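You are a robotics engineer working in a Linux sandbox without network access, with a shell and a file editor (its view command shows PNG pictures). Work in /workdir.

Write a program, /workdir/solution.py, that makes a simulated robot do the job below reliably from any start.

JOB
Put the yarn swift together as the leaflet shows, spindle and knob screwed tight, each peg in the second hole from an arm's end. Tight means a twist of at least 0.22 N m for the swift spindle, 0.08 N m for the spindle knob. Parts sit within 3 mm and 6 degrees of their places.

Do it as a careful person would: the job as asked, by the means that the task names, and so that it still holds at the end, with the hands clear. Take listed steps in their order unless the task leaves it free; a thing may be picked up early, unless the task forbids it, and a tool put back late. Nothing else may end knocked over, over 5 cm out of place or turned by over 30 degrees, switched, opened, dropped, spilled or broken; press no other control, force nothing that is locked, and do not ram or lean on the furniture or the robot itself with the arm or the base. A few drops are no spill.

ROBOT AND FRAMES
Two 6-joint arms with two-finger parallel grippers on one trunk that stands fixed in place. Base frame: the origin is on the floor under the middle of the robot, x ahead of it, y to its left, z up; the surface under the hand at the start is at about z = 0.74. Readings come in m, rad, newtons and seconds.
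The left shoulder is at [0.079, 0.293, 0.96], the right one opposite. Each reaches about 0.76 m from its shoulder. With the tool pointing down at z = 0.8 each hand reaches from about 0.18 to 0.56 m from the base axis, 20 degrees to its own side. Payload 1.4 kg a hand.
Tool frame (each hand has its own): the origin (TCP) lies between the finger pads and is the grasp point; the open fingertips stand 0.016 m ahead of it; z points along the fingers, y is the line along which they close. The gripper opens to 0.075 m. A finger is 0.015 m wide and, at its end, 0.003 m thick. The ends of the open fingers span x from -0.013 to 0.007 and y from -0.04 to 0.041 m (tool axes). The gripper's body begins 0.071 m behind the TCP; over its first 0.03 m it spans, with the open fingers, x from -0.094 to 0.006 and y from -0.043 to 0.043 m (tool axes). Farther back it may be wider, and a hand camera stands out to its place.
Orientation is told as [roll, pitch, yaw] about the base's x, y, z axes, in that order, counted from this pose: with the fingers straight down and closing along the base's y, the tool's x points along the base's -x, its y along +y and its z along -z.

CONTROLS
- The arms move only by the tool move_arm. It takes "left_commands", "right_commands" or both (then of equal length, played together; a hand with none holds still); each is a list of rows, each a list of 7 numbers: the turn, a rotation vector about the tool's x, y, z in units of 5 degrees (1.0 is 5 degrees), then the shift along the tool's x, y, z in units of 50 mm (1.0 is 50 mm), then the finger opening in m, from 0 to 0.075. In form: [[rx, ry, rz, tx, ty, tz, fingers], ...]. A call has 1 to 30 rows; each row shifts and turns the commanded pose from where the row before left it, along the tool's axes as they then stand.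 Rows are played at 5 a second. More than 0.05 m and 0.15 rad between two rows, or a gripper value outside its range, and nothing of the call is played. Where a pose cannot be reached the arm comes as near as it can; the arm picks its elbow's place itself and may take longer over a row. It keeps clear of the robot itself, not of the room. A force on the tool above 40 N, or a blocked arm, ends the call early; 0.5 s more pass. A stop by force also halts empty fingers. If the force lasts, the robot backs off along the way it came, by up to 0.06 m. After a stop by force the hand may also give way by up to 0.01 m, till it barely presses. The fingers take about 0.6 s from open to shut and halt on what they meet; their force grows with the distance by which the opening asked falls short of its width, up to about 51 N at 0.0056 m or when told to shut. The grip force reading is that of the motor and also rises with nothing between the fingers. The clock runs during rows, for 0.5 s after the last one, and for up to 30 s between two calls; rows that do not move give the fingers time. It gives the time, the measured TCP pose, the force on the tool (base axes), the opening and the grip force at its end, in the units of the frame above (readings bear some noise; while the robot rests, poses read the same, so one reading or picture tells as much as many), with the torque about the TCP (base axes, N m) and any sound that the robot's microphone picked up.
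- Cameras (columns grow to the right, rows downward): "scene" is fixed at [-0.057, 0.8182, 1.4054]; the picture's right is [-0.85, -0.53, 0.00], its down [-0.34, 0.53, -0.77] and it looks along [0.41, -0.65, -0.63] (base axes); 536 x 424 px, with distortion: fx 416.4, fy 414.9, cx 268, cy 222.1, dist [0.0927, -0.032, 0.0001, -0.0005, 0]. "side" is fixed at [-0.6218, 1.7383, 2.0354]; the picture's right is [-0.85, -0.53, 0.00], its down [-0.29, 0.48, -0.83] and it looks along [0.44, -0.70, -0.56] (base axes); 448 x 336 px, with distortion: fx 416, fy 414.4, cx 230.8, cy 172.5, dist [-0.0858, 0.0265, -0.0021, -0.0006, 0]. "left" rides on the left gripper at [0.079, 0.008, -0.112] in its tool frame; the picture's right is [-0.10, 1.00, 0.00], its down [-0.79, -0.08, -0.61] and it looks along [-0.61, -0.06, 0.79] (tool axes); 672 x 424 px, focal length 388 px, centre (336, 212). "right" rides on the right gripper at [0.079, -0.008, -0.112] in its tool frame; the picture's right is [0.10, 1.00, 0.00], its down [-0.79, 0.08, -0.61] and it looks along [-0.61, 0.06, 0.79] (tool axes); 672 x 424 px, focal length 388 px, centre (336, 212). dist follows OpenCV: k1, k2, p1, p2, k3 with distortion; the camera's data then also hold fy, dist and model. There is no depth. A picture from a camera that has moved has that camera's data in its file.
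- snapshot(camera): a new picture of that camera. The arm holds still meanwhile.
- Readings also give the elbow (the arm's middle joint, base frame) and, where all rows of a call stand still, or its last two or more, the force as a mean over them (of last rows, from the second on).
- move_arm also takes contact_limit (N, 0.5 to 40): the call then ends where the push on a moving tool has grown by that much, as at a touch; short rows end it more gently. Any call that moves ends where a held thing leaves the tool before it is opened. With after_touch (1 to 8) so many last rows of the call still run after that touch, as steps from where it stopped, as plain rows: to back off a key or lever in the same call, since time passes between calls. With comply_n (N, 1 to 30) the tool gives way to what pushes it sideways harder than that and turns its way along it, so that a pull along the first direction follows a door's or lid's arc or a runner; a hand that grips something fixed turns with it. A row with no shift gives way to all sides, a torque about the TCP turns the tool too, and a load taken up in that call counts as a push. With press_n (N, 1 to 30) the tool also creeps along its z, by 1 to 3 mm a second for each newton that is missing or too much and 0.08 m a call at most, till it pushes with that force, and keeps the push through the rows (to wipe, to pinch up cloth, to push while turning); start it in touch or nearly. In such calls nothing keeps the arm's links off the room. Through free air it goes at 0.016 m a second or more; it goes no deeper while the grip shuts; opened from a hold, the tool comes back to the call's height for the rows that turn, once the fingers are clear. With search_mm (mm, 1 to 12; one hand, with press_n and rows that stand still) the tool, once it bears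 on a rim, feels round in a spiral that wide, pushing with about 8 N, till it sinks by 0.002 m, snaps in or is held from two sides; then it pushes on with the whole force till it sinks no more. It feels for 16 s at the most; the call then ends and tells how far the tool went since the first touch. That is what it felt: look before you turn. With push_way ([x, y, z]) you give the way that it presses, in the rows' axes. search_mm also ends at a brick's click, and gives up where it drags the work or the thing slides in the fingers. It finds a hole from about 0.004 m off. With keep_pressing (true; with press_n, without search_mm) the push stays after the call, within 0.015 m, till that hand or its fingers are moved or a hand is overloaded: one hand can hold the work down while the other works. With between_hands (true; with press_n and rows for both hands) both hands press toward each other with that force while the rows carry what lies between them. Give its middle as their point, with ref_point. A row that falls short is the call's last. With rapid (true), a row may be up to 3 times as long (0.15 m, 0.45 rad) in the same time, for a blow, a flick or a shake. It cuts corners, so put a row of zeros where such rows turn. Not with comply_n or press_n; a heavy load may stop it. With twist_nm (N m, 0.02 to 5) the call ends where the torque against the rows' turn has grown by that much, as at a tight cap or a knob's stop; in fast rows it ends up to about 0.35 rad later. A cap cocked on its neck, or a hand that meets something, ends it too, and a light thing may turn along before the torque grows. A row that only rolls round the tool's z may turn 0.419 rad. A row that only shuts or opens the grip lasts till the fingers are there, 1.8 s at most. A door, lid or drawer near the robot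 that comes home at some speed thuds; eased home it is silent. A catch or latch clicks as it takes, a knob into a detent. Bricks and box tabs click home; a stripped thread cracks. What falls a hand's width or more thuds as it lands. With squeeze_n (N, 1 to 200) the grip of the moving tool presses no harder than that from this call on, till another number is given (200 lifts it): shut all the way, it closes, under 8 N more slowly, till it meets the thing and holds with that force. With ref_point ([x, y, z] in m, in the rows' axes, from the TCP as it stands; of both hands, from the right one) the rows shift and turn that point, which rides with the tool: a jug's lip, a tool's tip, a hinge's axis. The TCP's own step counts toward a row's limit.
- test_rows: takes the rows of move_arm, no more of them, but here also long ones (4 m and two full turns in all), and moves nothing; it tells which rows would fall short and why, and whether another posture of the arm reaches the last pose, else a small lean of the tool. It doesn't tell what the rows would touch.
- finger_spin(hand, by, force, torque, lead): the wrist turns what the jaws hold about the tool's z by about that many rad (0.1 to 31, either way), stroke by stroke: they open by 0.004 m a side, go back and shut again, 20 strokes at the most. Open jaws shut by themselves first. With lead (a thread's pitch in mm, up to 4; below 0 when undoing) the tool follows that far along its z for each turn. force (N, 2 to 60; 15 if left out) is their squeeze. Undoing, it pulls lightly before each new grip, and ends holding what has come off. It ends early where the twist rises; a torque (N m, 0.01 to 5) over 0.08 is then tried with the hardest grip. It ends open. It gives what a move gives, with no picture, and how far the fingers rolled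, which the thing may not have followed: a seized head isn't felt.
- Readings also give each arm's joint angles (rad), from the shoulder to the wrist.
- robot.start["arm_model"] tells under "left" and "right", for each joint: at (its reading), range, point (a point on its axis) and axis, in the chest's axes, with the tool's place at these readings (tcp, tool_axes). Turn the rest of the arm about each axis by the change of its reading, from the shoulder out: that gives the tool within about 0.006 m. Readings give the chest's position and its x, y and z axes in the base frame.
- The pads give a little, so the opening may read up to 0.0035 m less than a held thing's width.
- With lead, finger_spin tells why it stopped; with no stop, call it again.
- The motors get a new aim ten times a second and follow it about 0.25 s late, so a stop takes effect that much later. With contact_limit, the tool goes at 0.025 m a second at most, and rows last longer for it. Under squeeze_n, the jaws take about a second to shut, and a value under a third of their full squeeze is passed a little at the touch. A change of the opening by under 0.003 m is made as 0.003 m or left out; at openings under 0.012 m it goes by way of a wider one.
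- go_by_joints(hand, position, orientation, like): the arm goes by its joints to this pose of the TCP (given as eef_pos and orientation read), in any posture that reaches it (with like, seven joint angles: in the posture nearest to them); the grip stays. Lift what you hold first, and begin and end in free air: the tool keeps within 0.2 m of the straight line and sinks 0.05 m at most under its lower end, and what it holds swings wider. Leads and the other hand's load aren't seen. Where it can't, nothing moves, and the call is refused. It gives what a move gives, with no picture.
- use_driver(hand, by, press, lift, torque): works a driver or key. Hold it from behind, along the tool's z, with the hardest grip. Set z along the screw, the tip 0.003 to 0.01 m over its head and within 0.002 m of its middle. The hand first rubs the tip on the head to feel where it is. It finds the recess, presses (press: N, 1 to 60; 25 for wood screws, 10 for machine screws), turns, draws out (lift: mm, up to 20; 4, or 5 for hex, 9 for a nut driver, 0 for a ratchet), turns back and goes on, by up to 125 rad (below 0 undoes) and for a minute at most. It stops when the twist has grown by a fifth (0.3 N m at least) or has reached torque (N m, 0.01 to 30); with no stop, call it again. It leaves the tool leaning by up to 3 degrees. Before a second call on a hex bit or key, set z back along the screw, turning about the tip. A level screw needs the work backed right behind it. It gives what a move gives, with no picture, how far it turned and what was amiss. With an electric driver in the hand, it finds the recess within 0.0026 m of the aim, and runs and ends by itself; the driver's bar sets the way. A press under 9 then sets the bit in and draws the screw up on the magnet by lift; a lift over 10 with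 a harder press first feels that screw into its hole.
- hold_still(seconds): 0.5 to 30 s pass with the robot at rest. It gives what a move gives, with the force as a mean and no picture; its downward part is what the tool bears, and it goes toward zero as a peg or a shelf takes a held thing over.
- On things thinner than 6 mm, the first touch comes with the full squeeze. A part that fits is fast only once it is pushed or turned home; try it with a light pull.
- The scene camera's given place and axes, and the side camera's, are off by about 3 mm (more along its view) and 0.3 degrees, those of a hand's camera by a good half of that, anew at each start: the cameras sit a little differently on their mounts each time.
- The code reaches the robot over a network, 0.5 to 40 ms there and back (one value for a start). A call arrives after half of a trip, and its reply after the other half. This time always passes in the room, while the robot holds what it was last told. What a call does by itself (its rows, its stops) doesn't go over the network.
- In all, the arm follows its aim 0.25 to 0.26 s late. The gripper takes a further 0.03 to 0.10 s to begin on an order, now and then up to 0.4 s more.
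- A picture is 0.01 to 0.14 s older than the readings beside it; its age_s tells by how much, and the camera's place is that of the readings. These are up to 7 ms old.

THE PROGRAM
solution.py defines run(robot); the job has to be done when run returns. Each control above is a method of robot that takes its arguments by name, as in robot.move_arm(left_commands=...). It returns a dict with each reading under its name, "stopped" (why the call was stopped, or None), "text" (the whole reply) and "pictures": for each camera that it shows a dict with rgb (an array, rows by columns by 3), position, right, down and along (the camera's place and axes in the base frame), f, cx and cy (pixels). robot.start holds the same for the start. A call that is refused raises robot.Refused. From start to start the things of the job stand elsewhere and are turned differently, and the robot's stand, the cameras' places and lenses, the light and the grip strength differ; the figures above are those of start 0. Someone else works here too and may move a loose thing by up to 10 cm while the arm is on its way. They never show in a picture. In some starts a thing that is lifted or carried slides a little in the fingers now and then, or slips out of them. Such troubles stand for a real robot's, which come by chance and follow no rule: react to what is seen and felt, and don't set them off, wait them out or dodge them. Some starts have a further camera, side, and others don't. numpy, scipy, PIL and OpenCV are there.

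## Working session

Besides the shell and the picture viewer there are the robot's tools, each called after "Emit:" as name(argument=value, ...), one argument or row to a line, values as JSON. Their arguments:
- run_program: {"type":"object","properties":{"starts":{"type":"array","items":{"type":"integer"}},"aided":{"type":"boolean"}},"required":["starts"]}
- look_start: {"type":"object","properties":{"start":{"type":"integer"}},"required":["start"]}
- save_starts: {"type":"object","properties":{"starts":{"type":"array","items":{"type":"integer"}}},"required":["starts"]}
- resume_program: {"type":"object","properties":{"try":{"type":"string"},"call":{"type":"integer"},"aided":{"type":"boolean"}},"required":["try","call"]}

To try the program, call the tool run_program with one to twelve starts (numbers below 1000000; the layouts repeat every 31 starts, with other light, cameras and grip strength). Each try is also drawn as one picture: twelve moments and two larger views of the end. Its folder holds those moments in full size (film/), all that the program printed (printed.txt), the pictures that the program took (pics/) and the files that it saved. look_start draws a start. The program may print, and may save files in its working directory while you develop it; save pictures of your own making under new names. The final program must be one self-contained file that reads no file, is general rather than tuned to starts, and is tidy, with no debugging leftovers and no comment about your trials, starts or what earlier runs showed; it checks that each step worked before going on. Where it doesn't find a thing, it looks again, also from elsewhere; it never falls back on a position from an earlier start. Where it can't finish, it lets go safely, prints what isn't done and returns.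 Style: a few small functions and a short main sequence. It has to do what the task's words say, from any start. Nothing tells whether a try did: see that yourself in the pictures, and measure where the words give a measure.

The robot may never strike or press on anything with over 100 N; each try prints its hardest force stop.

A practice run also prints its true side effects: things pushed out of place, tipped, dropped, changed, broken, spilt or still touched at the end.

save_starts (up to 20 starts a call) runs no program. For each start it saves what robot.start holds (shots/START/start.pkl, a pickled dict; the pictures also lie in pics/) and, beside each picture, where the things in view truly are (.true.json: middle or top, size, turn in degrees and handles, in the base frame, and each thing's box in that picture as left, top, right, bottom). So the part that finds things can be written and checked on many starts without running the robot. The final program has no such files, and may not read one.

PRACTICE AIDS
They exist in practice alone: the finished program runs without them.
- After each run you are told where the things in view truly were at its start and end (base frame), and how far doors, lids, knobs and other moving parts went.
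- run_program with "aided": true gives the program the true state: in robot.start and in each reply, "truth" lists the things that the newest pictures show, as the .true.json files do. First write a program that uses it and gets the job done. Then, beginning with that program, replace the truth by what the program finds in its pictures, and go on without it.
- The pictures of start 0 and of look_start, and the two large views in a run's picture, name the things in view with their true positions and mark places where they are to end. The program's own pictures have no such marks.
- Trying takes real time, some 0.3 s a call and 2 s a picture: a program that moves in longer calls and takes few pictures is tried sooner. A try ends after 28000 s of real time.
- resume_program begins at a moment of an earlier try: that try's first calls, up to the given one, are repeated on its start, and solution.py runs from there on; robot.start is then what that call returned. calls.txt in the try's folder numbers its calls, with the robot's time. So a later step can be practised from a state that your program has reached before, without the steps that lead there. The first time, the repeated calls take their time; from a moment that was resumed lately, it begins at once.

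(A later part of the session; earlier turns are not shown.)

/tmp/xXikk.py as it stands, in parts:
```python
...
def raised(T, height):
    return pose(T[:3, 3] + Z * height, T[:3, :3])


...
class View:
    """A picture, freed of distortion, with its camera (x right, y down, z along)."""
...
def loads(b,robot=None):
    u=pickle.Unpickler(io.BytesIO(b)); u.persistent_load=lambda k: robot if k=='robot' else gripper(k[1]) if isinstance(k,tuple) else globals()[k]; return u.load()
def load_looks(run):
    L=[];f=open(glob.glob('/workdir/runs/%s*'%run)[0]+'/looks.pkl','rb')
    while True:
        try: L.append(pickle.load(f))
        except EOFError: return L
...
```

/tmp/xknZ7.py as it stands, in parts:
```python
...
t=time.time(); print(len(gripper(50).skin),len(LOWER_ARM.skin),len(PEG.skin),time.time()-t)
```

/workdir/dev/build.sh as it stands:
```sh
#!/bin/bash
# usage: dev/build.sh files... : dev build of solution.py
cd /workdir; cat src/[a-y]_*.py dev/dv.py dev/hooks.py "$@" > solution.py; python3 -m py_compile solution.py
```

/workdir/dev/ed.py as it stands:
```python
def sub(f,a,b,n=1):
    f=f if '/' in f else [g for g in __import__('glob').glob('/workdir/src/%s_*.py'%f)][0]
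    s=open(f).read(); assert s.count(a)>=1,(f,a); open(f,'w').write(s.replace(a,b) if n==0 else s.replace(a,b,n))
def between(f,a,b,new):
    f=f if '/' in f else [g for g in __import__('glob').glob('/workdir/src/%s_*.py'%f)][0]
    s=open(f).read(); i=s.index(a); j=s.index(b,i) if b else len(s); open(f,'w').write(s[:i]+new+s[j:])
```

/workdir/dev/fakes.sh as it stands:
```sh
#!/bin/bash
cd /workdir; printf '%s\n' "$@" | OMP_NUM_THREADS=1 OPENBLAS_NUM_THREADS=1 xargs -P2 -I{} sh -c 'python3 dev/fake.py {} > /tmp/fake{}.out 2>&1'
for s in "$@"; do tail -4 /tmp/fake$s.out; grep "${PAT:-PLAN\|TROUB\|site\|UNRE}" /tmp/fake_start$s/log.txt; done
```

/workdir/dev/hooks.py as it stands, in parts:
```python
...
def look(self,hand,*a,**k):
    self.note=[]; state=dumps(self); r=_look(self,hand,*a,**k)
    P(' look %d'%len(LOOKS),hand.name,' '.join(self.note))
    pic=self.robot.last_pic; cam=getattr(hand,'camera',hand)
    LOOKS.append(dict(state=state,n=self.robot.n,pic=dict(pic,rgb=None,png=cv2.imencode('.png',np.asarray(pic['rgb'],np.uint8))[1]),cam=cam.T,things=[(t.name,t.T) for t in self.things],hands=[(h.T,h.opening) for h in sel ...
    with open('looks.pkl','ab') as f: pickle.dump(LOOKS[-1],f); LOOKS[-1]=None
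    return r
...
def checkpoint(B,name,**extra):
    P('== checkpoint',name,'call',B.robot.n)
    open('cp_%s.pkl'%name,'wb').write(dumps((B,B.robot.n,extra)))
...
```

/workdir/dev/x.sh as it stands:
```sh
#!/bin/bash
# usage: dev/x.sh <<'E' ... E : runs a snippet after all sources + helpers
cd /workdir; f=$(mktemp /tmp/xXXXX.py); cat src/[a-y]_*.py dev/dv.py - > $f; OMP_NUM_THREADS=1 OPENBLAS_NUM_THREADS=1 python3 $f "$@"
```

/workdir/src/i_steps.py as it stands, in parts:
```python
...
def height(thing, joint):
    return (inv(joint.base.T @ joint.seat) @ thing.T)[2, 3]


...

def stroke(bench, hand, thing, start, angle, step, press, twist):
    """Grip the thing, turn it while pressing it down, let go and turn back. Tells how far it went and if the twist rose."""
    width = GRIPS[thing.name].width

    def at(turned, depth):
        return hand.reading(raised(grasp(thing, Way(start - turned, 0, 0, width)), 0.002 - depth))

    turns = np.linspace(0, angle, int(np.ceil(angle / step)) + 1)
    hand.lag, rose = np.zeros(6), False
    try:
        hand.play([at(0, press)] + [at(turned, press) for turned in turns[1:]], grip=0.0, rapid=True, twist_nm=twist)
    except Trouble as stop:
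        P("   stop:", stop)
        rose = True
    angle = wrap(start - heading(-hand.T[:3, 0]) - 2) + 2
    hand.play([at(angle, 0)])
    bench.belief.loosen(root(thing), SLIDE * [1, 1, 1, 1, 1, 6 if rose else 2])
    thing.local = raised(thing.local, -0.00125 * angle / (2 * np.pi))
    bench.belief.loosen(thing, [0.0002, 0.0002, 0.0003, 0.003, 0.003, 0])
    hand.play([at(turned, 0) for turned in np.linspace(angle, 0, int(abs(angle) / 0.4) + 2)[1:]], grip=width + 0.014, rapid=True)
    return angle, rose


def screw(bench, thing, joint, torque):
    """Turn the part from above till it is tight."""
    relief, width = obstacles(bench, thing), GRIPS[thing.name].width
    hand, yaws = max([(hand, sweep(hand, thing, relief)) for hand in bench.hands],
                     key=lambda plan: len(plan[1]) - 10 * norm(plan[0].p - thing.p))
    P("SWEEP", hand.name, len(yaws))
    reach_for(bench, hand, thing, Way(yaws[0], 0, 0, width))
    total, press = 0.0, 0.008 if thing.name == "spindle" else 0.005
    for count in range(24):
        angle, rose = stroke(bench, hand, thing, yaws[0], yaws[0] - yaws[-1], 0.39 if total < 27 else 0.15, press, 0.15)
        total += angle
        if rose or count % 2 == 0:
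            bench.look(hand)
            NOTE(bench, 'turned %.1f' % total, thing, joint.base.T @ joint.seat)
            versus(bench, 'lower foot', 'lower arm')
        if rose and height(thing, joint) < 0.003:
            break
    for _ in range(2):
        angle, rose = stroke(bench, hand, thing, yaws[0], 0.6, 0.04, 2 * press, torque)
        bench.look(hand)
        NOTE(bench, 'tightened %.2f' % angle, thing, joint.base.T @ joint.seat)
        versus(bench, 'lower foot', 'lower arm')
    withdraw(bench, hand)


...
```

```bash
cd /workdir; PYTHONPATH=dev python3 - <<'E'
from ed import *
sub('i','def stroke(bench, hand, thing, start,','def stroke(bench, hand, thing, joint, start,')
sub('i','raised(thing.local, -0.00125 * angle / (2 * np.pi))','raised(thing.local, -np.clip(height(thing, joint), 0, 0.00125 * angle / (2 * np.pi)))')
sub('i','stroke(bench, hand, thing, yaws','stroke(bench, hand, thing, joint, yaws',0)
E
dev/build.sh exp/e6.py; PAT="PLAN\|TROUB\|site\|UNRE\|SWEEP\|GIVE" dev/fakes.sh 17 7 18 12 0 3 9 10 13 22 2>&1 | grep -v "foot\|site" | cut -c1-50 | paste - - - - 
```

```text
17 robot 663 s, cpu 20 s	PLAN spindle 2.7 left [0.   0.6  0.   0.03 0.  ]	SWEEP left 16	PLAN ring 1.1 left [0.79 0.45 0.   0.03 0.  ]
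PLAN lower arm 1.4 left [3.14 0.15 0.03 0.03 0.  ]	PLAN upper arm 1.9 left [0.   0.15 0.07 0.03 0.  ]	PLAN knob 1.0 left [4.71 0.45 0.   0.03 0.  ]	SWEEP left 16
PLAN peg 0.7 left [6.02 0.75 0.   0.01 0.  ]	PLAN peg 0.5 left [5.24 0.6  0.   0.01 0.  ]	PLAN peg 0.6 right [1.57 0.75 0.   0.01 0.  ]	PLAN peg 0.5 right [0.26 0.75 0.   0.01 0.  ]
7 robot 688 s, cpu 28 s	PLAN spindle inf None None	PLAN relay 2.1 [0.35 0.39 0.76] left [0.   0.7  0.	PLAN spindle 1.2 left [ 0.   -0.6   0.03  0.01  0.
SWEEP left 16	PLAN ring 2.4 left [0.   0.45 0.   0.03 0.  ]	PLAN lower arm 2.2 left [3.14 0.3  0.   0.03 0.  ]	PLAN upper arm 1.7 left [0.   0.45 0.04 0.03 0.  ]
PLAN knob 1.0 right [1.05 0.6  0.   0.03 0.  ]	SWEEP left 16	PLAN peg 0.8 right [1.05 0.75 0.   0.01 0.  ]	PLAN peg 0.7 right [1.05 0.75 0.   0.01 0.  ]
PLAN peg 0.6 right [1.05 0.75 0.   0.01 0.  ]	PLAN peg 0.5 right [1.05 0.75 0.   0.01 0.  ]	18 robot 691 s, cpu 22 s	PLAN spindle 2.6 right [ 0.   -0.5   0.03  0.01  0
SWEEP left 16	PLAN ring 1.6 right [5.76 0.3  0.   0.03 0.  ]	PLAN lower arm 1.4 left [3.14 0.15 0.03 0.03 0.  ]	PLAN upper arm 1.6 left [0.   0.3  0.04 0.03 0.  ]
PLAN knob 1.6 left [4.19 0.6  0.   0.03 0.  ]	SWEEP left 16	PLAN peg 0.7 left [6.02 0.75 0.   0.01 0.  ]	PLAN peg 0.7 left [5.76 0.75 0.   0.01 0.  ]
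PLAN peg 0.6 right [1.31 0.75 0.   0.01 0.  ]	PLAN peg 0.6 right [1.31 0.75 0.   0.01 0.  ]	12 robot 673 s, cpu 27 s	PLAN spindle inf None None
PLAN relay 2.9 [0.39 0.43 0.76] left [ 0.    0.6  	PLAN spindle 1.9 left [ 0.   -0.7   0.03  0.01  0.	SWEEP left 15	PLAN ring 1.4 left [0.26 0.45 0.   0.03 0.  ]
PLAN lower arm 2.1 left [3.14 0.15 0.04 0.03 0.  ]	PLAN upper arm 1.7 left [0.   0.45 0.04 0.03 0.  ]	PLAN knob 1.7 left [0.26 0.3  0.   0.03 0.  ]	SWEEP left 15
PLAN peg 0.7 left [5.5  0.75 0.   0.01 0.  ]	PLAN peg 0.9 right [1.05 0.9  0.   0.01 0.  ]	PLAN peg 0.5 right [0.52 0.75 0.   0.01 0.  ]	PLAN peg 0.4 right [6.02 0.75 0.   0.01 0.  ]
0 robot 333 s, cpu 11 s	PLAN spindle 2.6 left [4.97 0.6  0.   0.03 0.  ]	SWEEP left 15	PLAN ring 1.2 left [0.52 0.45 0.   0.03 0.  ]
PLAN lower arm 2.4 left [0.   0.   0.04 0.03 0.  ]	PLAN upper arm 1.7 left [0.   0.45 0.04 0.03 0.  ]	PLAN knob inf None None	TROUBLE knob_on no plan for the knob
GIVE UP no plan for the knob	3 robot 671 s, cpu 23 s	PLAN spindle 2.9 left [3.14 0.7  0.03 0.01 0.  ]	SWEEP left 15
PLAN ring 1.3 right [1.05 0.6  0.   0.03 0.  ]	PLAN lower arm 1.6 left [3.14 0.15 0.03 0.03 0.  ]	PLAN upper arm 1.8 left [0.   0.3  0.07 0.03 0.  ]	PLAN knob 1.6 right [0.79 0.6  0.   0.03 0.  ]
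SWEEP left 15	PLAN peg 1.0 left [5.76 0.9  0.   0.01 0.  ]	PLAN peg 0.6 right [5.5  0.75 0.   0.01 0.  ]	PLAN peg 0.6 right [5.5  0.75 0.   0.01 0.  ]
PLAN peg 0.6 right [5.5  0.75 0.   0.01 0.  ]	9 robot 708 s, cpu 32 s	PLAN spindle inf None None	PLAN relay 1.8 [ 0.42 -0.17  0.76] left [0.   0.7 
PLAN spindle 1.1 right [ 0.   -0.7   0.03  0.01  0	SWEEP left 16	PLAN ring 1.2 left [5.76 0.45 0.   0.03 0.  ]	PLAN lower arm 1.4 left [0.   0.15 0.03 0.03 0.  ]
PLAN upper arm 1.3 left [0.   0.3  0.04 0.03 0.  ]	PLAN knob 1.4 left [4.71 0.15 0.   0.03 0.  ]	SWEEP left 16	PLAN peg 0.8 left [0.   0.75 0.   0.01 0.  ]
PLAN peg 0.5 left [6.02 0.75 0.   0.01 0.  ]	PLAN peg 0.6 right [0.79 0.75 0.   0.01 0.  ]	PLAN peg 0.4 right [0.26 0.75 0.   0.01 0.  ]	10 robot 662 s, cpu 31 s
PLAN spindle inf None None	PLAN relay 2.9 [0.33 0.2  0.76] right [ 0.    0.5 	PLAN spindle 1.7 left [ 0.   -0.4   0.03  0.01  0.	SWEEP left 15
PLAN ring 1.8 left [0.26 0.   0.   0.03 0.  ]	PLAN lower arm 1.5 left [0.   0.15 0.03 0.03 0.  ]	PLAN upper arm 1.9 left [0.   0.6  0.04 0.03 0.  ]	PLAN knob 2.6 left [0.   0.15 0.   0.03 0.  ]
SWEEP left 15	PLAN peg 0.8 left [5.5  0.75 0.   0.01 0.  ]	PLAN peg 0.9 right [1.05 0.9  0.   0.01 0.  ]	PLAN peg 0.5 right [0.79 0.75 0.   0.01 0.  ]
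PLAN peg 0.5 right [1.05 0.75 0.   0.01 0.  ]	13 robot 670 s, cpu 23 s	PLAN spindle 4.7 left [ 3.14  0.6  -0.01  0.03  0.	SWEEP left 16
PLAN ring 1.5 left [4.97 0.6  0.   0.03 0.  ]	PLAN lower arm 1.4 left [3.14 0.15 0.03 0.03 0.  ]	PLAN upper arm 1.3 left [0.   0.3  0.04 0.03 0.  ]	PLAN knob 1.0 left [0.52 0.6  0.   0.03 0.  ]
SWEEP left 16	PLAN peg 0.6 left [5.76 0.75 0.   0.01 0.  ]	PLAN peg 0.9 left [5.5  0.75 0.   0.01 0.  ]	PLAN peg 0.7 right [1.05 0.75 0.   0.01 0.  ]
PLAN peg 0.4 right [6.02 0.75 0.   0.01 0.  ]	22 robot 663 s, cpu 22 s	PLAN spindle 3.3 left [3.14 0.7  0.03 0.01 0.  ]	SWEEP left 16
PLAN ring 1.9 left [0.   0.   0.   0.03 0.  ]	PLAN lower arm 1.2 left [3.14 0.3  0.03 0.03 0.  ]	PLAN upper arm 1.3 left [0.   0.3  0.04 0.03 0.  ]	PLAN knob 0.7 left [0.   0.45 0.   0.03 0.  ]
SWEEP left 16	PLAN peg 0.7 left [5.76 0.75 0.   0.01 0.  ]	PLAN peg 0.5 left [4.97 0.75 0.   0.01 0.  ]	PLAN peg 0.8 right [1.31 0.75 0.   0.01 0.  ]
PLAN peg 0.4 right [0.26 0.75 0.   0.01 0.  ]			
```

```bash
cd /workdir; dev/x.sh <<'E'
for run,idx in (('012_start17',(0,1,2,3)),('012_start18',(0,1,15,18))):
    L=load_looks(run)
    for i in idx:
        l=L[i]; B=loads(l['state']); h=[h for h in B.hands if h.name==l['side']][0]
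        h.picture=lambda:View(dict(l['pic'],rgb=cv2.imdecode(l['pic']['png'],1)),h.camera)
        print(run,i,{t.name:v for t,v in B.look(h).items()})
E
```

```text
012_start17 0 {'lower foot': True, 'upper foot': True, 'block': True, 'spindle': True, 'ring': True, 'peg': None, 'knob': True}
012_start17 1 {'upper arm': True, 'block': True, 'peg': None}
012_start17 2 {'lower foot': False, 'block': True, 'spindle': True, 'upper foot': True, 'knob': None}
012_start17 3 {'lower foot': False, 'block': False, 'spindle': None, 'upper foot': None}
012_start18 0 {'lower foot': True, 'block': True, 'upper foot': True, 'upper arm': True, 'peg': None, 'ring': True, 'knob': True}
012_start18 1 {'block': True, 'peg': True, 'spindle': True, 'ring': True, 'knob': False, 'lower foot': None, 'upper arm': None}
012_start18 15 {'block': True, 'spindle': True, 'upper foot': True, 'upper arm': True, 'knob': True, 'lower foot': True, 'peg': True, 'ring': None}
012_start18 18 {'spindle': True, 'upper foot': True, 'lower foot': True, 'knob': None}
```

Emit:
run_program(
  starts=[17,7,18,12,3,9,13,22],
  aided=true,
)

```text
start 17: the program ran to its end; ended at 122 s after 111 calls; force stops 0; side effects: none; picture: runs/013_start17/film.png
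truly, at the start (base frame, m): lower swift foot middle [0.332, 0.231, 0.752], turned -1.0 degrees; upper swift foot middle [0.481, 0.509, 0.752], turned 179.0 degrees; bearing ring middle [0.566, 0.32, 0.745], turned 154.0 degrees; swift arm middle [0.225, 0.497, 0.748], turned -99.0 degrees; swift arm middle [0.241, -0.016, 0.748], turned -76.0 degrees; yarn peg middle [0.383, -0.028, 0.805], turned -117.0 degrees; yarn peg middle [0.433, -0.054, 0.805], turned -117.0 degrees; yarn peg middle [0.358, -0.077, 0.805], turned -117.0 degrees; yarn peg middle [0.408, -0.103, 0.805], turned -117.0 degrees; swift spindle middle [0.465, 0.009, 0.795], turned -117.0 degrees; spindle knob middle [0.554, 0.142, 0.751], turned -9.0 degrees; red t-shirt middle [0.395, -0.619, 0.742], its own corners (two of the hem, then the upper outer ends) [[0.178, -0.487, 0.742], [0.204, -0.787, 0.743], [0.516, -0.84, 0.743], [0.476, -0.381, 0.743]], the middle of its top edge [0.574, -0.604, 0.742], 100% lying open; peg block middle [0.415, -0.027, 0.755], turned -117.0 degrees; leaflet middle [0.734, 0.23, 0.873], turned -90.0 degrees
truly, at the end (base frame, m): lower swift foot middle [0.378, 0.145, 0.752], turned -31.0 degrees; upper swift foot middle [0.378, 0.145, 0.752], turned -121.0 degrees; bearing ring middle [0.566, 0.32, 0.745], turned 154.0 degrees; swift arm middle [0.225, 0.497, 0.748], turned -99.0 degrees; swift arm middle [0.241, -0.016, 0.748], turned -76.0 degrees; yarn peg middle [0.383, -0.028, 0.805], turned -117.0 degrees; yarn peg middle [0.433, -0.053, 0.805], turned -117.0 degrees; yarn peg middle [0.358, -0.077, 0.805], turned -117.0 degrees; yarn peg middle [0.408, -0.102, 0.805], turned -117.0 degrees; swift spindle middle [0.378, 0.145, 0.796], turned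 149.0 degrees; spindle knob middle [0.554, 0.142, 0.751], turned -9.0 degrees; peg block middle [0.414, -0.027, 0.755], turned -117.0 degrees; red t-shirt middle [0.395, -0.619, 0.742], its own corners (two of the hem, then the upper outer ends) [[0.178, -0.487, 0.742], [0.204, -0.787, 0.743], [0.516, -0.84, 0.743], [0.476, -0.381, 0.743]], the middle of its top edge [0.574, -0.604, 0.742], 100% lying open; leaflet middle [0.734, 0.23, 0.873], turned -90.0 degrees

start 7: the program ran to its end; ended at 274 s after 176 calls; force stops 0; side effects: none; picture: runs/013_start7/film.png
truly, at the start (base frame, m): lower swift foot middle [0.386, 0.078, 0.752], turned -5.0 degrees; upper swift foot middle [0.471, 0.327, 0.752], turned 145.0 degrees; bearing ring middle [0.353, -0.047, 0.745], turned -10.0 degrees; swift arm middle [0.239, 0.34, 0.748], turned -82.0 degrees; swift arm middle [0.251, -0.18, 0.748], turned -98.0 degrees; yarn peg middle [0.443, -0.252, 0.805], turned -65.0 degrees; yarn peg middle [0.494, -0.228, 0.805], turned -65.0 degrees; yarn peg middle [0.467, -0.302, 0.805], turned -65.0 degrees; yarn peg middle [0.517, -0.278, 0.805], turned -65.0 degrees; swift spindle middle [0.498, -0.083, 0.757], turned -15.0 degrees; spindle knob middle [0.565, -0.011, 0.751], turned -7.0 degrees; red t-shirt middle [0.395, -0.77, 0.742], its own corners (two of the hem, then the upper outer ends) [[0.177, -0.637, 0.742], [0.204, -0.937, 0.743], [0.516, -0.99, 0.743], [0.475, -0.531, 0.743]], the middle of its top edge [0.574, -0.754, 0.742], 100% lying open; peg block middle [0.462, -0.227, 0.755], turned -65.0 degrees; leaflet middle [0.718, 0.019, 0.873], turned -88.0 degrees
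truly, at the end (base frame, m):

start 18: the program ran to its end; ended at 340 s after 255 calls; force stops 0; side effects: none; picture: runs/013_start18/film.png
truly, at the start (base frame, m): lower swift foot middle [0.357, 0.18, 0.752], turned -2.0 degrees; upper swift foot middle [0.417, 0.399, 0.752], turned -57.0 degrees; bearing ring middle [0.495, -0.162, 0.745], turned 56.0 degrees; swift arm middle [0.234, 0.445, 0.748], turned -102.0 degrees; swift arm middle [0.272, -0.103, 0.748], turned -81.0 degrees; yarn peg middle [0.364, -0.151, 0.805], turned -92.0 degrees; yarn peg middle [0.42, -0.153, 0.805], turned -92.0 degrees; yarn peg middle [0.362, -0.206, 0.805], turned -92.0 degrees; yarn peg middle [0.418, -0.208, 0.805], turned -92.0 degrees; swift spindle middle [0.485, -0.032, 0.757], turned 153.0 degrees; spindle knob middle [0.474, 0.078, 0.751], turned -2.0 degrees; peg block middle [0.393, -0.137, 0.755], turned -92.0 degrees; leaflet middle [0.719, 0.106, 0.873], turned -86.0 degrees
truly, at the end (base frame, m): lower swift foot middle [0.385, 0.152, 0.752], turned -2.0 degrees; upper swift foot middle [0.385, 0.152, 0.752], turned -92.0 degrees; bearing ring middle [0.386, 0.147, 0.835], turned 11.0 degrees; swift arm middle [0.234, 0.445, 0.748], turned -102.0 degrees; swift arm middle [0.272, -0.103, 0.748], turned -81.0 degrees; yarn peg middle [0.364, -0.151, 0.805], turned -92.0 degrees; yarn peg middle [0.42, -0.153, 0.805], turned -92.0 degrees; yarn peg middle [0.362, -0.206, 0.805], turned -92.0 degrees; yarn peg middle [0.418, -0.208, 0.805], turned -92.0 degrees; swift spindle middle [0.385, 0.152, 0.789], turned 131.0 degrees; spindle knob middle [0.474, 0.078, 0.751], turned -2.0 degrees; red t-shirt middle [0.395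, -0.67, 0.742], its own corners (two of the hem, then the upper outer ends) [[0.177, -0.537, 0.742], [0.204, -0.837, 0.743], [0.516, -0.89, 0.743], [0.475, -0.431, 0.743]], the middle of its top edge [0.574, -0.654, 0.742], 100% lying open; peg block middle [0.393, -0.137, 0.755], turned -92.0 degrees; leaflet middle [0.719, 0.106, 0.873], turned -86.0 degrees

start 12: the program ran to its end; ended at 60 s after 48 calls; force stops 0; side effects: none; picture: runs/013_start12/film.png
truly, at the start (base frame, m): lower swift foot middle [0.405, 0.13, 0.752], turned 0.0 degrees; upper swift foot middle [0.4, 0.428, 0.752], turned -93.0 degrees; bearing ring middle [0.464, 0.215, 0.745], turned -78.0 degrees; swift arm middle [0.234, 0.397, 0.748], turned -82.0 degrees; swift arm middle [0.312, -0.153, 0.748], turned -101.0 degrees; yarn peg middle [0.465, -0.157, 0.805], turned -90.0 degrees; yarn peg middle [0.521, -0.157, 0.805], turned -90.0 degrees; yarn peg middle [0.465, -0.212, 0.805], turned -90.0 degrees; yarn peg middle [0.521, -0.212, 0.805], turned -90.0 degrees; swift spindle middle [0.54, 0.077, 0.757], turned -95.0 degrees; spindle knob middle [0.475, -0.01, 0.751], turned -78.0 degrees; red t-shirt middle [0.395, -0.719, 0.742], its own corners (two of the hem, then the upper outer ends) [[0.178, -0.587, 0.742], [0.204, -0.887, 0.743], [0.516, -0.94, 0.743], [0.476, -0.481, 0.743]], the middle of its top edge [0.575, -0.704, 0.742], 100% lying open
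truly, at the end (base frame, m): lower swift foot middle [0.38, 0.12, 0.752], turned 15.0 degrees; upper swift foot middle [0.38, 0.12, 0.752], turned 105.0 degrees; bearing ring middle [0.464, 0.215, 0.745], turned -78.0 degrees; swift arm middle [0.234, 0.397, 0.748], turned -82.0 degrees; swift arm middle [0.312, -0.153, 0.748], turned -101.0 degrees; yarn peg middle [0.465, -0.157, 0.805], turned -90.0 degrees; yarn peg middle [0.521, -0.157, 0.805], turned -90.0 degrees; yarn peg middle [0.465, -0.212, 0.805], turned -90.0 degrees; yarn peg middle [0.521, -0.212, 0.805], turned -90.0 degrees; swift spindle middle [0.522, 0.071, 0.758], turned -162.0 degrees; spindle knob middle [0.475, -0.01, 0.751], turned -78.0 degrees; peg block middle [0.492, -0.142, 0.755], turned -90.0 degrees; leaflet middle [0.698, 0.097, 0.873], turned -95.0 degrees; red t-shirt middle [0.395, -0.719, 0.742], its own corners (two of the hem, then the upper outer ends) [[0.178, -0.587, 0.742], [0.204, -0.887, 0.743], [0.516, -0.94, 0.743], [0.476, -0.481, 0.743]], the middle of its top edge [0.575, -0.704, 0.742], 100% lying open

start 3: the program ran to its end; ended at 316 s after 242 calls; force stops 0; side effects: none; picture: runs/013_start3/film.png
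truly, at the start (base frame, m): lower swift foot middle [0.455, 0.13, 0.752], turned 0.0 degrees; upper swift foot middle [0.491, 0.3, 0.752], turned -151.0 degrees; bearing ring middle [0.473, -0.021, 0.745], turned 69.0 degrees; swift arm middle [0.289, 0.375, 0.748], turned -85.0 degrees; swift arm middle [0.265, -0.064, 0.748], turned -91.0 degrees; yarn peg middle [0.439, -0.213, 0.805], turned -101.0 degrees; yarn peg middle [0.494, -0.224, 0.805], turned -101.0 degrees; yarn peg middle [0.428, -0.267, 0.805], turned -101.0 degrees; yarn peg middle [0.483, -0.278, 0.805], turned -101.0 degrees; swift spindle middle [0.611, 0.053, 0.757], turned 131.0 degrees; spindle knob middle [0.571, -0.054, 0.751], turned -144.0 degrees; peg block middle [0.469, -0.203, 0.755], turned -101.0 degrees
truly, at the end (base frame, m): lower swift foot middle [0.418, 0.076, 0.752], turned -34.0 degrees; upper swift foot middle [0.418, 0.076, 0.752], turned 57.0 degrees; bearing ring middle [0.641, 0.077, 0.754], turned 166.0 degrees; swift arm middle [0.289, 0.375, 0.748], turned -85.0 degrees; swift arm middle [0.265, -0.064, 0.748], turned -91.0 degrees; yarn peg middle [0.439, -0.213, 0.805], turned -101.0 degrees; yarn peg middle [0.494, -0.224, 0.805], turned -101.0 degrees; yarn peg middle [0.428, -0.267, 0.805], turned -101.0 degrees; yarn peg middle [0.483, -0.278, 0.805], turned -101.0 degrees; swift spindle middle [0.418, 0.076, 0.789], turned -149.0 degrees; spindle knob middle [0.571, -0.054, 0.751], turned -144.0 degrees; peg block middle [0.469, -0.203, 0.755], turned -101.0 degrees; leaflet middle [0.774, 0.149, 0.873], turned -91.0 degrees

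start 9: the program ran to its end; ended at 115 s after 105 calls; force stops 0; side effects: none; picture: runs/013_start9/film.png
truly, at the start (base frame, m): lower swift foot middle [0.393, 0.268, 0.752], turned 0.0 degrees; upper swift foot middle [0.447, 0.545, 0.752], turned -105.0 degrees; bearing ring middle [0.34, -0.11, 0.745], turned -61.0 degrees; swift arm middle [0.259, 0.524, 0.748], turned 70.0 degrees; swift arm middle [0.261, 0.011, 0.748], turned -87.0 degrees; yarn peg middle [0.464, -0.044, 0.805], turned -80.0 degrees; yarn peg middle [0.519, -0.034, 0.805], turned -80.0 degrees; yarn peg middle [0.473, -0.098, 0.805], turned -80.0 degrees; yarn peg middle [0.529, -0.088, 0.805], turned -80.0 degrees; swift spindle middle [0.471, 0.131, 0.757], turned 28.0 degrees; spindle knob middle [0.507, 0.21, 0.751], turned 6.0 degrees; red t-shirt middle [0.395, -0.57, 0.742], its own corners (two of the hem, then the upper outer ends) [[0.177, -0.437, 0.742], [0.204, -0.737, 0.743], [0.516, -0.79, 0.743], [0.475, -0.331, 0.743]], the middle of its top edge [0.574, -0.554, 0.742], 100% lying open; peg block middle [0.489, -0.024, 0.755], turned -80.0 degrees; leaflet middle [0.7, 0.315, 0.873], turned -94.0 degrees
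truly, at the end (base frame, m): lower swift foot middle [0.382, 0.266, 0.752], turned -2.0 degrees; upper swift foot middle [0.373, 0.267, 0.759], turned 88.0 degrees; bearing ring middle [0.34, -0.11, 0.745], turned -61.0 degrees; swift arm middle [0.259, 0.524, 0.748], turned 70.0 degrees; swift arm middle [0.261, 0.011, 0.748], turned -87.0 degrees; yarn peg middle [0.464, -0.044, 0.805], turned -80.0 degrees; yarn peg middle [0.519, -0.034, 0.805], turned -80.0 degrees; yarn peg middle [0.473, -0.098, 0.805], turned -80.0 degrees; yarn peg middle [0.529, -0.088, 0.805], turned -80.0 degrees; swift spindle middle [0.471, 0.131, 0.757], turned 28.0 degrees; spindle knob middle [0.507, 0.21, 0.751], turned 6.0 degrees; peg block middle [0.489, -0.024, 0.755], turned -80.0 degrees; red t-shirt middle [0.395, -0.57, 0.742], its own corners (two of the hem, then the upper outer ends) [[0.177, -0.437, 0.742], [0.204, -0.737, 0.743], [0.516, -0.79, 0.743], [0.475, -0.331, 0.743]], the middle of its top edge [0.574, -0.554, 0.742], 100% lying open; leaflet middle [0.7, 0.315, 0.873], turned -94.0 degrees

start 13: the program ran to its end; ended at 354 s after 259 calls; force stops 0; side effects: none; picture: runs/013_start13/film.png
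truly, at the start (base frame, m): lower swift foot middle [0.429, 0.232, 0.752], turned -4.0 degrees; upper swift foot middle [0.429, 0.414, 0.752], turned 57.0 degrees; bearing ring middle [0.269, -0.146, 0.745], turned 158.0 degrees; swift arm middle [0.229, 0.467, 0.748], turned -97.0 degrees; swift arm middle [0.354, -0.017, 0.748], turned -96.0 degrees; yarn peg middle [0.491, -0.099, 0.805], turned -86.0 degrees; yarn peg middle [0.547, -0.095, 0.805], turned -86.0 degrees; yarn peg middle [0.495, -0.154, 0.805], turned -86.0 degrees; yarn peg middle [0.551, -0.15, 0.805], turned -86.0 degrees; swift spindle middle [0.556, 0.116, 0.757], turned -120.0 degrees; spindle knob middle [0.44, 0.094, 0.751], turned 44.0 degrees; red t-shirt middle [0.395, -0.619, 0.742], its own corners (two of the hem, then the upper outer ends) [[0.178, -0.487, 0.742], [0.204, -0.787, 0.743], [0.516, -0.84, 0.743], [0.476, -0.381, 0.743]], the middle of its top edge [0.574, -0.604, 0.742], 100% lying open; peg block middle [0.518, -0.082, 0.755], turned -86.0 degrees; leaflet middle [0.712, 0.203, 0.873], turned -89.0 degrees
truly, at the end (base frame, m): lower swift foot middle [0.409, 0.259, 0.752], turned 15.0 degrees; upper swift foot middle [0.409, 0.259, 0.752], turned -75.0 degrees; bearing ring middle [0.409, 0.258, 0.802], turned -61.0 degrees; swift arm middle [0.409, 0.259, 0.815], turned 104.0 degrees; swift arm middle [0.4, 0.248, 0.83], turned 16.0 degrees; yarn peg middle [0.491, -0.099, 0.805], turned -86.0 degrees; yarn peg middle [0.547, -0.095, 0.805], turned -86.0 degrees; yarn peg middle [0.495, -0.154, 0.805], turned -86.0 degrees; yarn peg middle [0.551, -0.15, 0.805], turned -86.0 degrees; swift spindle middle [0.409, 0.259, 0.79], turned -76.0 degrees; spindle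 knob middle [0.44, 0.094, 0.751], turned 44.0 degrees; leaflet middle [0.712, 0.203, 0.873], turned -89.0 degrees; red t-shirt middle [0.395, -0.619, 0.742], its own corners (two of the hem, then the upper outer ends) [[0.178, -0.487, 0.742], [0.204, -0.787, 0.743], [0.516, -0.84, 0.743], [0.476, -0.381, 0.743]], the middle of its top edge [0.574, -0.604, 0.742], 100% lying open; peg block middle [0.518, -0.082, 0.755], turned -86.0 degrees

start 22: the program ran to its end; ended at 252 s after 172 calls; force stops 0; side effects: none; picture: runs/013_start22/film.png
truly, at the start (base frame, m): lower swift foot middle [0.489, 0.273, 0.752], turned -1.0 degrees; upper swift foot middle [0.508, 0.505, 0.752], turned 144.0 degrees; bearing ring middle [0.235, 0.166, 0.745], turned -32.0 degrees; swift arm middle [0.297, 0.532, 0.748], turned -94.0 degrees; swift arm middle [0.328, 0.031, 0.748], turned -81.0 degrees; yarn peg middle [0.456, -0.015, 0.805], turned -76.0 degrees; yarn peg middle [0.51, -0.002, 0.805], turned -76.0 degrees; yarn peg middle [0.469, -0.068, 0.805], turned -76.0 degrees; yarn peg middle [0.523, -0.055, 0.805], turned -76.0 degrees; swift spindle middle [0.543, 0.159, 0.757], turned 152.0 degrees; spindle knob middle [0.477, 0.186, 0.751], turned -76.0 degrees; red t-shirt middle [0.445, -0.569, 0.742], its own corners (two of the hem, then the upper outer ends) [[0.228, -0.437, 0.742], [0.254, -0.737, 0.743], [0.566, -0.79, 0.743], [0.526, -0.331, 0.743]], the middle of its top edge [0.624, -0.554, 0.742], 100% lying open; peg block middle [0.48, 0.006, 0.755], turned -76.0 degrees
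truly, at the end (base frame, m): lower swift foot middle [0.394, 0.279, 0.752], turned 0.0 degrees; upper swift foot middle [0.394, 0.279, 0.752], turned 90.0 degrees; bearing ring middle [0.395, 0.279, 0.801], turned 16.0 degrees; swift arm middle [0.328, 0.277, 0.772], turned 91.0 degrees; swift arm middle [0.328, 0.031, 0.748], turned -81.0 degrees; yarn peg middle [0.456, -0.015, 0.805], turned -76.0 degrees; yarn peg middle [0.51, -0.002, 0.805], turned -76.0 degrees; yarn peg middle [0.469, -0.068, 0.805], turned -76.0 degrees; yarn peg middle [0.523, -0.055, 0.805], turned -76.0 degrees; swift spindle middle [0.394, 0.279, 0.79], turned -68.0 degrees; spindle knob middle [0.477, 0.186, 0.751], turned -76.0 degrees; peg block middle [0.48, 0.006, 0.755], turned -76.0 degrees; red t-shirt middle [0.445, -0.569, 0.742], its own corners (two of the hem, then the upper outer ends) [[0.228, -0.437, 0.742], [0.254, -0.737, 0.743], [0.566, -0.79, 0.743], [0.526, -0.331, 0.743]], the middle of its top edge [0.624, -0.554, 0.742], 100% lying open; leaflet middle [0.77, 0.346, 0.873], turned -89.0 degrees
```

```bash
cd /workdir; for d in runs/013*; do echo $d; grep "TROUB\|GIVE\|checkpoint\|TRUTH" $d/log.txt | sed 's/== checkpoint //; s/ call /@/' | tr '\n' ';' | cut -c1-900; echo; tail -3 $d/printed.txt; done
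```

```text
runs/013_start12
TRUTH re-put spindle [-16.3  -5.8   1.1] mm [-15.   11.8 -66.8] deg;lf@19;feet@42;TROUBLE spindle_in the spindle is not where it was;trouble_spindle_in0@44;TROUBLE spindle_in the spindle is not where it was;trouble_spindle_in1@46;TROUBLE spindle_in the spindle is not where it was;trouble_spindle_in2@48;GIVE UP spindle_in;

runs/013_start13
lf@18;feet@40;spindle_in@102;TROUBLE spindle the spindle is not where it was;trouble_spindle0@108;spindle@167;ring@198;TROUBLE la the left arm was stopped: stopped in row 4 (left hand): the held thing left the tool; the commanded pose is now the measured one;trouble_la0@208;TRUTH re-put lower arm [  -4.2   -1.  -127.7] mm [ 0.9 -0.5 -0. ] deg;la@235;TRUTH re-put upper arm [-6.7 -6.2 -6.9] mm [-3.7  0.3 -0.7] deg;ua@259;TROUBLE knob_on no plan for the knob;trouble_knob_on0@259;GIVE UP no plan for the knob;

runs/013_start17
lf@18;feet@39;TROUBLE spindle_in the spindle is not where it was;trouble_spindle_in0@57;TROUBLE spindle_in the spindle is not where it was;trouble_spindle_in1@77;TROUBLE spindle_in the spindle is not where it was;trouble_spindle_in2@108;GIVE UP spindle_in;

runs/013_start18
TRUTH re-put lower foot [-51.2 -16.5   0.1] mm [-0.  -0.  -3.2] deg;TROUBLE lf the lower foot is not where it was;trouble_lf0@6;TRUTH re-put lower foot [-33.  -7.   0.] mm [0. 0. 0.] deg;lf@22;feet@43;TROUBLE spindle_in the spindle is not where it was;trouble_spindle_in0@69;spindle_in@101;TROUBLE spindle the spindle is not where it was;trouble_spindle0@106;TROUBLE spindle the spindle is not where it was;trouble_spindle1@110;spindle@172;TROUBLE ring not in;trouble_ring0@249;TROUBLE ring the ring is not where it was;trouble_ring1@253;TROUBLE ring the ring is not where it was;trouble_ring2@255;GIVE UP ring;

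runs/013_start22
lf@17;feet@48;spindle_in@69;TROUBLE spindle the spindle is not where it was;trouble_spindle0@73;spindle@128;TRUTH re-put ring [ 16.5 -72.7  -0.1] mm [0. 0. 1.] deg;ring@153;TROUBLE la the spindle is not where it was;trouble_la0@164;TRUTH re-put lower arm [-41.4  -2.2 -87.3] mm [ 0.1 -0.3  0.2] deg;TROUBLE la the lower arm is not where it was;trouble_la1@170;TROUBLE la the lower arm is not where it was;trouble_la2@172;GIVE UP la;

runs/013_start3
lf@18;feet@39;spindle_in@70;spindle@161;TROUBLE ring not in;trouble_ring0@238;TROUBLE ring the ring is not where it was;trouble_ring1@240;TROUBLE ring the ring is not where it was;trouble_ring2@242;GIVE UP ring;

runs/013_start7
lf@18;feet@38;spindle_in@104;spindle@170;TROUBLE ring the ring is not where it was;trouble_ring0@172;TROUBLE ring the ring is not where it was;trouble_ring1@174;TROUBLE ring the ring is not where it was;trouble_ring2@176;GIVE UP ring;

runs/013_start9
lf@18;TROUBLE feet not in;trouble_feet0@50;TROUBLE feet not in;trouble_feet1@79;TROUBLE feet not in;trouble_feet2@105;GIVE UP feet;
```

```bash
cd /workdir; cat > dev/sm.sh <<'E'
#!/bin/bash
# usage: dev/sm.sh RUN [pattern] : short log
cd /workdir; for d in runs/${1}*/; do echo "## $d"; awk '/^ look/{l=$2} /^   #/{n=$1} /^>>|TROUB|PLAN|TRUTH|GIVE/{print "L" l, n, $0}' $d/log.txt | sed 's/  */ /g; s/\[ /[/g; s/ \]/]/g' | grep "${2:-.}" | cut -c1-${3:-150}; done
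E
chmod +x dev/sm.sh; dev/sm.sh 013 "spindle \(hover\|pressed\|home\|left\)\|PLAN spindle\|PLAN relay" | sed 's/>> spindle //; s/true.*est-true/e/' 
```

```text
## runs/013_start12/
L15 #41 PLAN spindle 2.7 left [3.14 0.8 0.03 0.01 0.]
L16 #43 PLAN spindle 2.5 left [3.14 0.8 0.03 0.01 0.]
L17 #45 PLAN spindle 2.5 left [3.14 0.8 0.03 0.01 0.]
## runs/013_start13/
L14 #39 PLAN spindle inf None None
L14 #39 PLAN relay 3.1 [0.42 -0.17 0.76] right [3.14 0.7 0.03 0.01 0.]
L19 #56 PLAN spindle 1.9 right [0. -0.5 0.03 0.01 0.]
L24 #73 hover 0 off [-1.2 -0.5 1.] tilt [-0.2 0.2] e [-0.5 1.2 0.6]
L25 #74 pressed off [-0.1 0.5 -0.3] tilt [-0.1 0.2] e [-0.7 1.1 -0.7]
L26 #81 hover 9 off [1.4 -1.2 2.8] tilt [-4.4 -8.2] e [0.1 0.9 -0.1]
L27 #82 pressed off [-0.9 3.5 0.2] tilt [0.5 -0.9] e [0.7 0.2 -0.1]
L28 #87 hover 0 off [-0.4 -0.8 2.8] tilt [-0.3 0.2] e [1. 0.5 -0.6]
L29 #88 pressed off [2. 3.7 6.8] tilt [0.8 -0.5] e [-0.4 0.1 -0.6]
L30 #95 hover 9 off [0.7 -1. 0.9] tilt [-4.8 -7.7] e [-0.5 1.7 0.]
L31 #96 pressed off [-0.1 0.3 -4.3] tilt [-0.4 -0.4] e [0.4 -0.4 -0.7]
L32 #98 home off [0.7 0.9 7.7] tilt [-0.4 -0.1] e [0.2 0.8 -0.7]
L33 #101 left off [0.7 1.7 7.9] tilt [-0.2 0.1] e [0.3 1.5 0.6]
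## runs/013_start17/
L14 #38 PLAN spindle 2.7 left [0. 0.6 0. 0.03 0.]
L19 #55 hover 0 off [-0.7 -0.5 2.7] tilt [-0.1 0.2] e [-1.4 -3.5 0.5]
L21 #59 PLAN spindle 0.6 left [4.71 0.6 0. 0.03 0.]
L26 #73 hover 0 off [0.4 0.2 3.4] tilt [-0.1 -0.1] e [0.9 -0.6 0.2]
L27 #74 pressed off [0.4 -0.9 -7.2] tilt [-0. -0.] e [0. -1.5 0.6]
L29 #79 PLAN spindle 0.8 left [4.71 0.6 0. 0.03 0.]
L34 #96 hover 0 off [-0.3 -0.6 2.6] tilt [-0.2 0.] e [-0.4 -1.7 0.5]
L35 #97 pressed off [1.9 -1.2 0.2] tilt [-0.4 -0.4] e [0.3 -1.2 0.1]
L36 #104 hover 9 off [-2.9 -0.1 2.4] tilt [-0.4 9.4] e [-0.7 -2. -0.3]
L37 #105 pressed off [-0.5 -0.8 -7.1] tilt [-0.8 0.8] e [-0.1 -2.5 -0.1]
## runs/013_start18/
L17 #42 PLAN spindle 3.0 left [3.14 0.9 0.03 0.01 0.]
L22 #59 hover 0 off [-1. 0.8 1.8] tilt [0.2 0.1] e [-0.6 -0.1 0.4]
L23 #60 pressed off [1.3 0.3 0.4] tilt [0.4 -0.5] e [0.2 1. 0.]
L24 #67 hover 9 off [-1.1 1.6 1.8] tilt [4.6 8.1] e [0.9 1.1 0.8]
L26 #71 PLAN spindle 0.9 left [5.24 0.45 0. 0.03 0.]
L31 #86 hover 0 off [-0. 0.1 2.3] tilt [0. 0.1] e [0.5 -0.8 0.1]
L32 #87 pressed off [-0. 0.1 -0.4] tilt [-0.1 0.3] e [0.5 -1.4 -0.5]
L33 #94 hover 9 off [-1.5 -1. 2.8] tilt [-2.3 8.8] e [0.7 -1.8 0.2]
L34 #95 pressed off [-0.3 -1.8 -9.8] tilt [-1.1 0.8] e [-0.1 -1.5 -0.8]
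L35 #97 home off [0.3 -1.7 7.5] tilt [-0.8 0.2] e [-0.2 -1.9 -0.4]
L36 #100 left off [0.1 -0.6 7.4] tilt [-0.7 0.] e [-0. 0. 0.5]
## runs/013_start22/
L18 #47 PLAN spindle 3.1 left [3.14 0.6 0.03 0.01 0.]
L23 #62 hover 0 off [0.2 0.2 3.2] tilt [-0.2 -0.1] e [-0.2 0.8 -0.1]
L24 #63 pressed off [-0.1 -0.7 -5.7] tilt [-0.4 0.1] e [-0.4 0.2 0.]
L25 #65 home off [-0.1 -0.3 8.1] tilt [-0.5 0.1] e [-0.5 0.3 -0.1]
L26 #68 left off [-0. -0. 8.] tilt [-0.7 0.1] e [-0.5 -0.3 0.7]
## runs/013_start3/
L14 #38 PLAN spindle 2.9 left [3.14 0.7 0.03 0.01 0.]
L19 #55 hover 0 off [0.3 -0.1 4.8] tilt [0.2 -0.] e [-0.5 0.3 1.3]
L20 #56 pressed off [2.3 -1.2 2.1] tilt [0.1 -0.5] e [0.9 0.2 1.5]
L21 #63 hover 9 off [-0.9 0.9 2.7] tilt [6.4 6.5] e [1.2 0.3 1.6]
L22 #64 pressed off [0.4 0.1 -11.2] tilt [0.2 -0.1] e [-0.1 0.4 0.3]
L23 #66 home off [0.2 -0. 8.6] tilt [0.3 -0.2] e [0.3 0.2 0.1]
L24 #69 left off [0. -0.1 8.1] tilt [0.8 -0.1] e [0.1 0. 0.6]
## runs/013_start7/
L14 #37 PLAN spindle inf None None
L14 #37 PLAN relay 2.1 [0.35 0.26 0.76] right [0. 0.5 -0.04 0.01 0.]
L19 #53 PLAN spindle 1.0 left [0. -0.7 0.03 0.01 0.]
L24 #73 hover 0 off [-1.6 -0.1 2.4] tilt [-0.1 0.2] e [-1.3 -0.6 0.9]
L25 #74 pressed off [-0.3 -0.7 0.4] tilt [-0.4 0.1] e [-0.3 0.2 -0.2]
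L26 #81 hover 9 off [0.8 -1.4 3.1] tilt [-0.3 8.6] e [-0.6 -0.5 0.]
L27 #82 pressed off [1.8 -2. 0.8] tilt [-1.6 0.9] e [-0.9 -0.3 0.3]
L28 #89 hover 0 off [0.6 -1.1 4.8] tilt [-0.1 -0.2] e [-1. -0.5 0.3]
L29 #90 pressed off [1.5 -1.8 0.8] tilt [-0.2 -0.3] e [-1.2 0. 0.3]
L30 #97 hover 9 off [-1.2 -0.1 3.] tilt [0.2 9.1] e [-1.5 -0.6 -0.1]
L31 #98 pressed off [-0.7 1.4 -9.3] tilt [-0. 0.6] e [-1.2 -0.2 0.2]
L32 #100 home off [-0.1 -0.2 7.7] tilt [0.1 0.1] e [-1.3 0.2 -0.7]
L33 #103 left off [-0.1 -0.5 7.8] tilt [-0. 0.] e [-1. -0.2 0.4]
## runs/013_start9/
```

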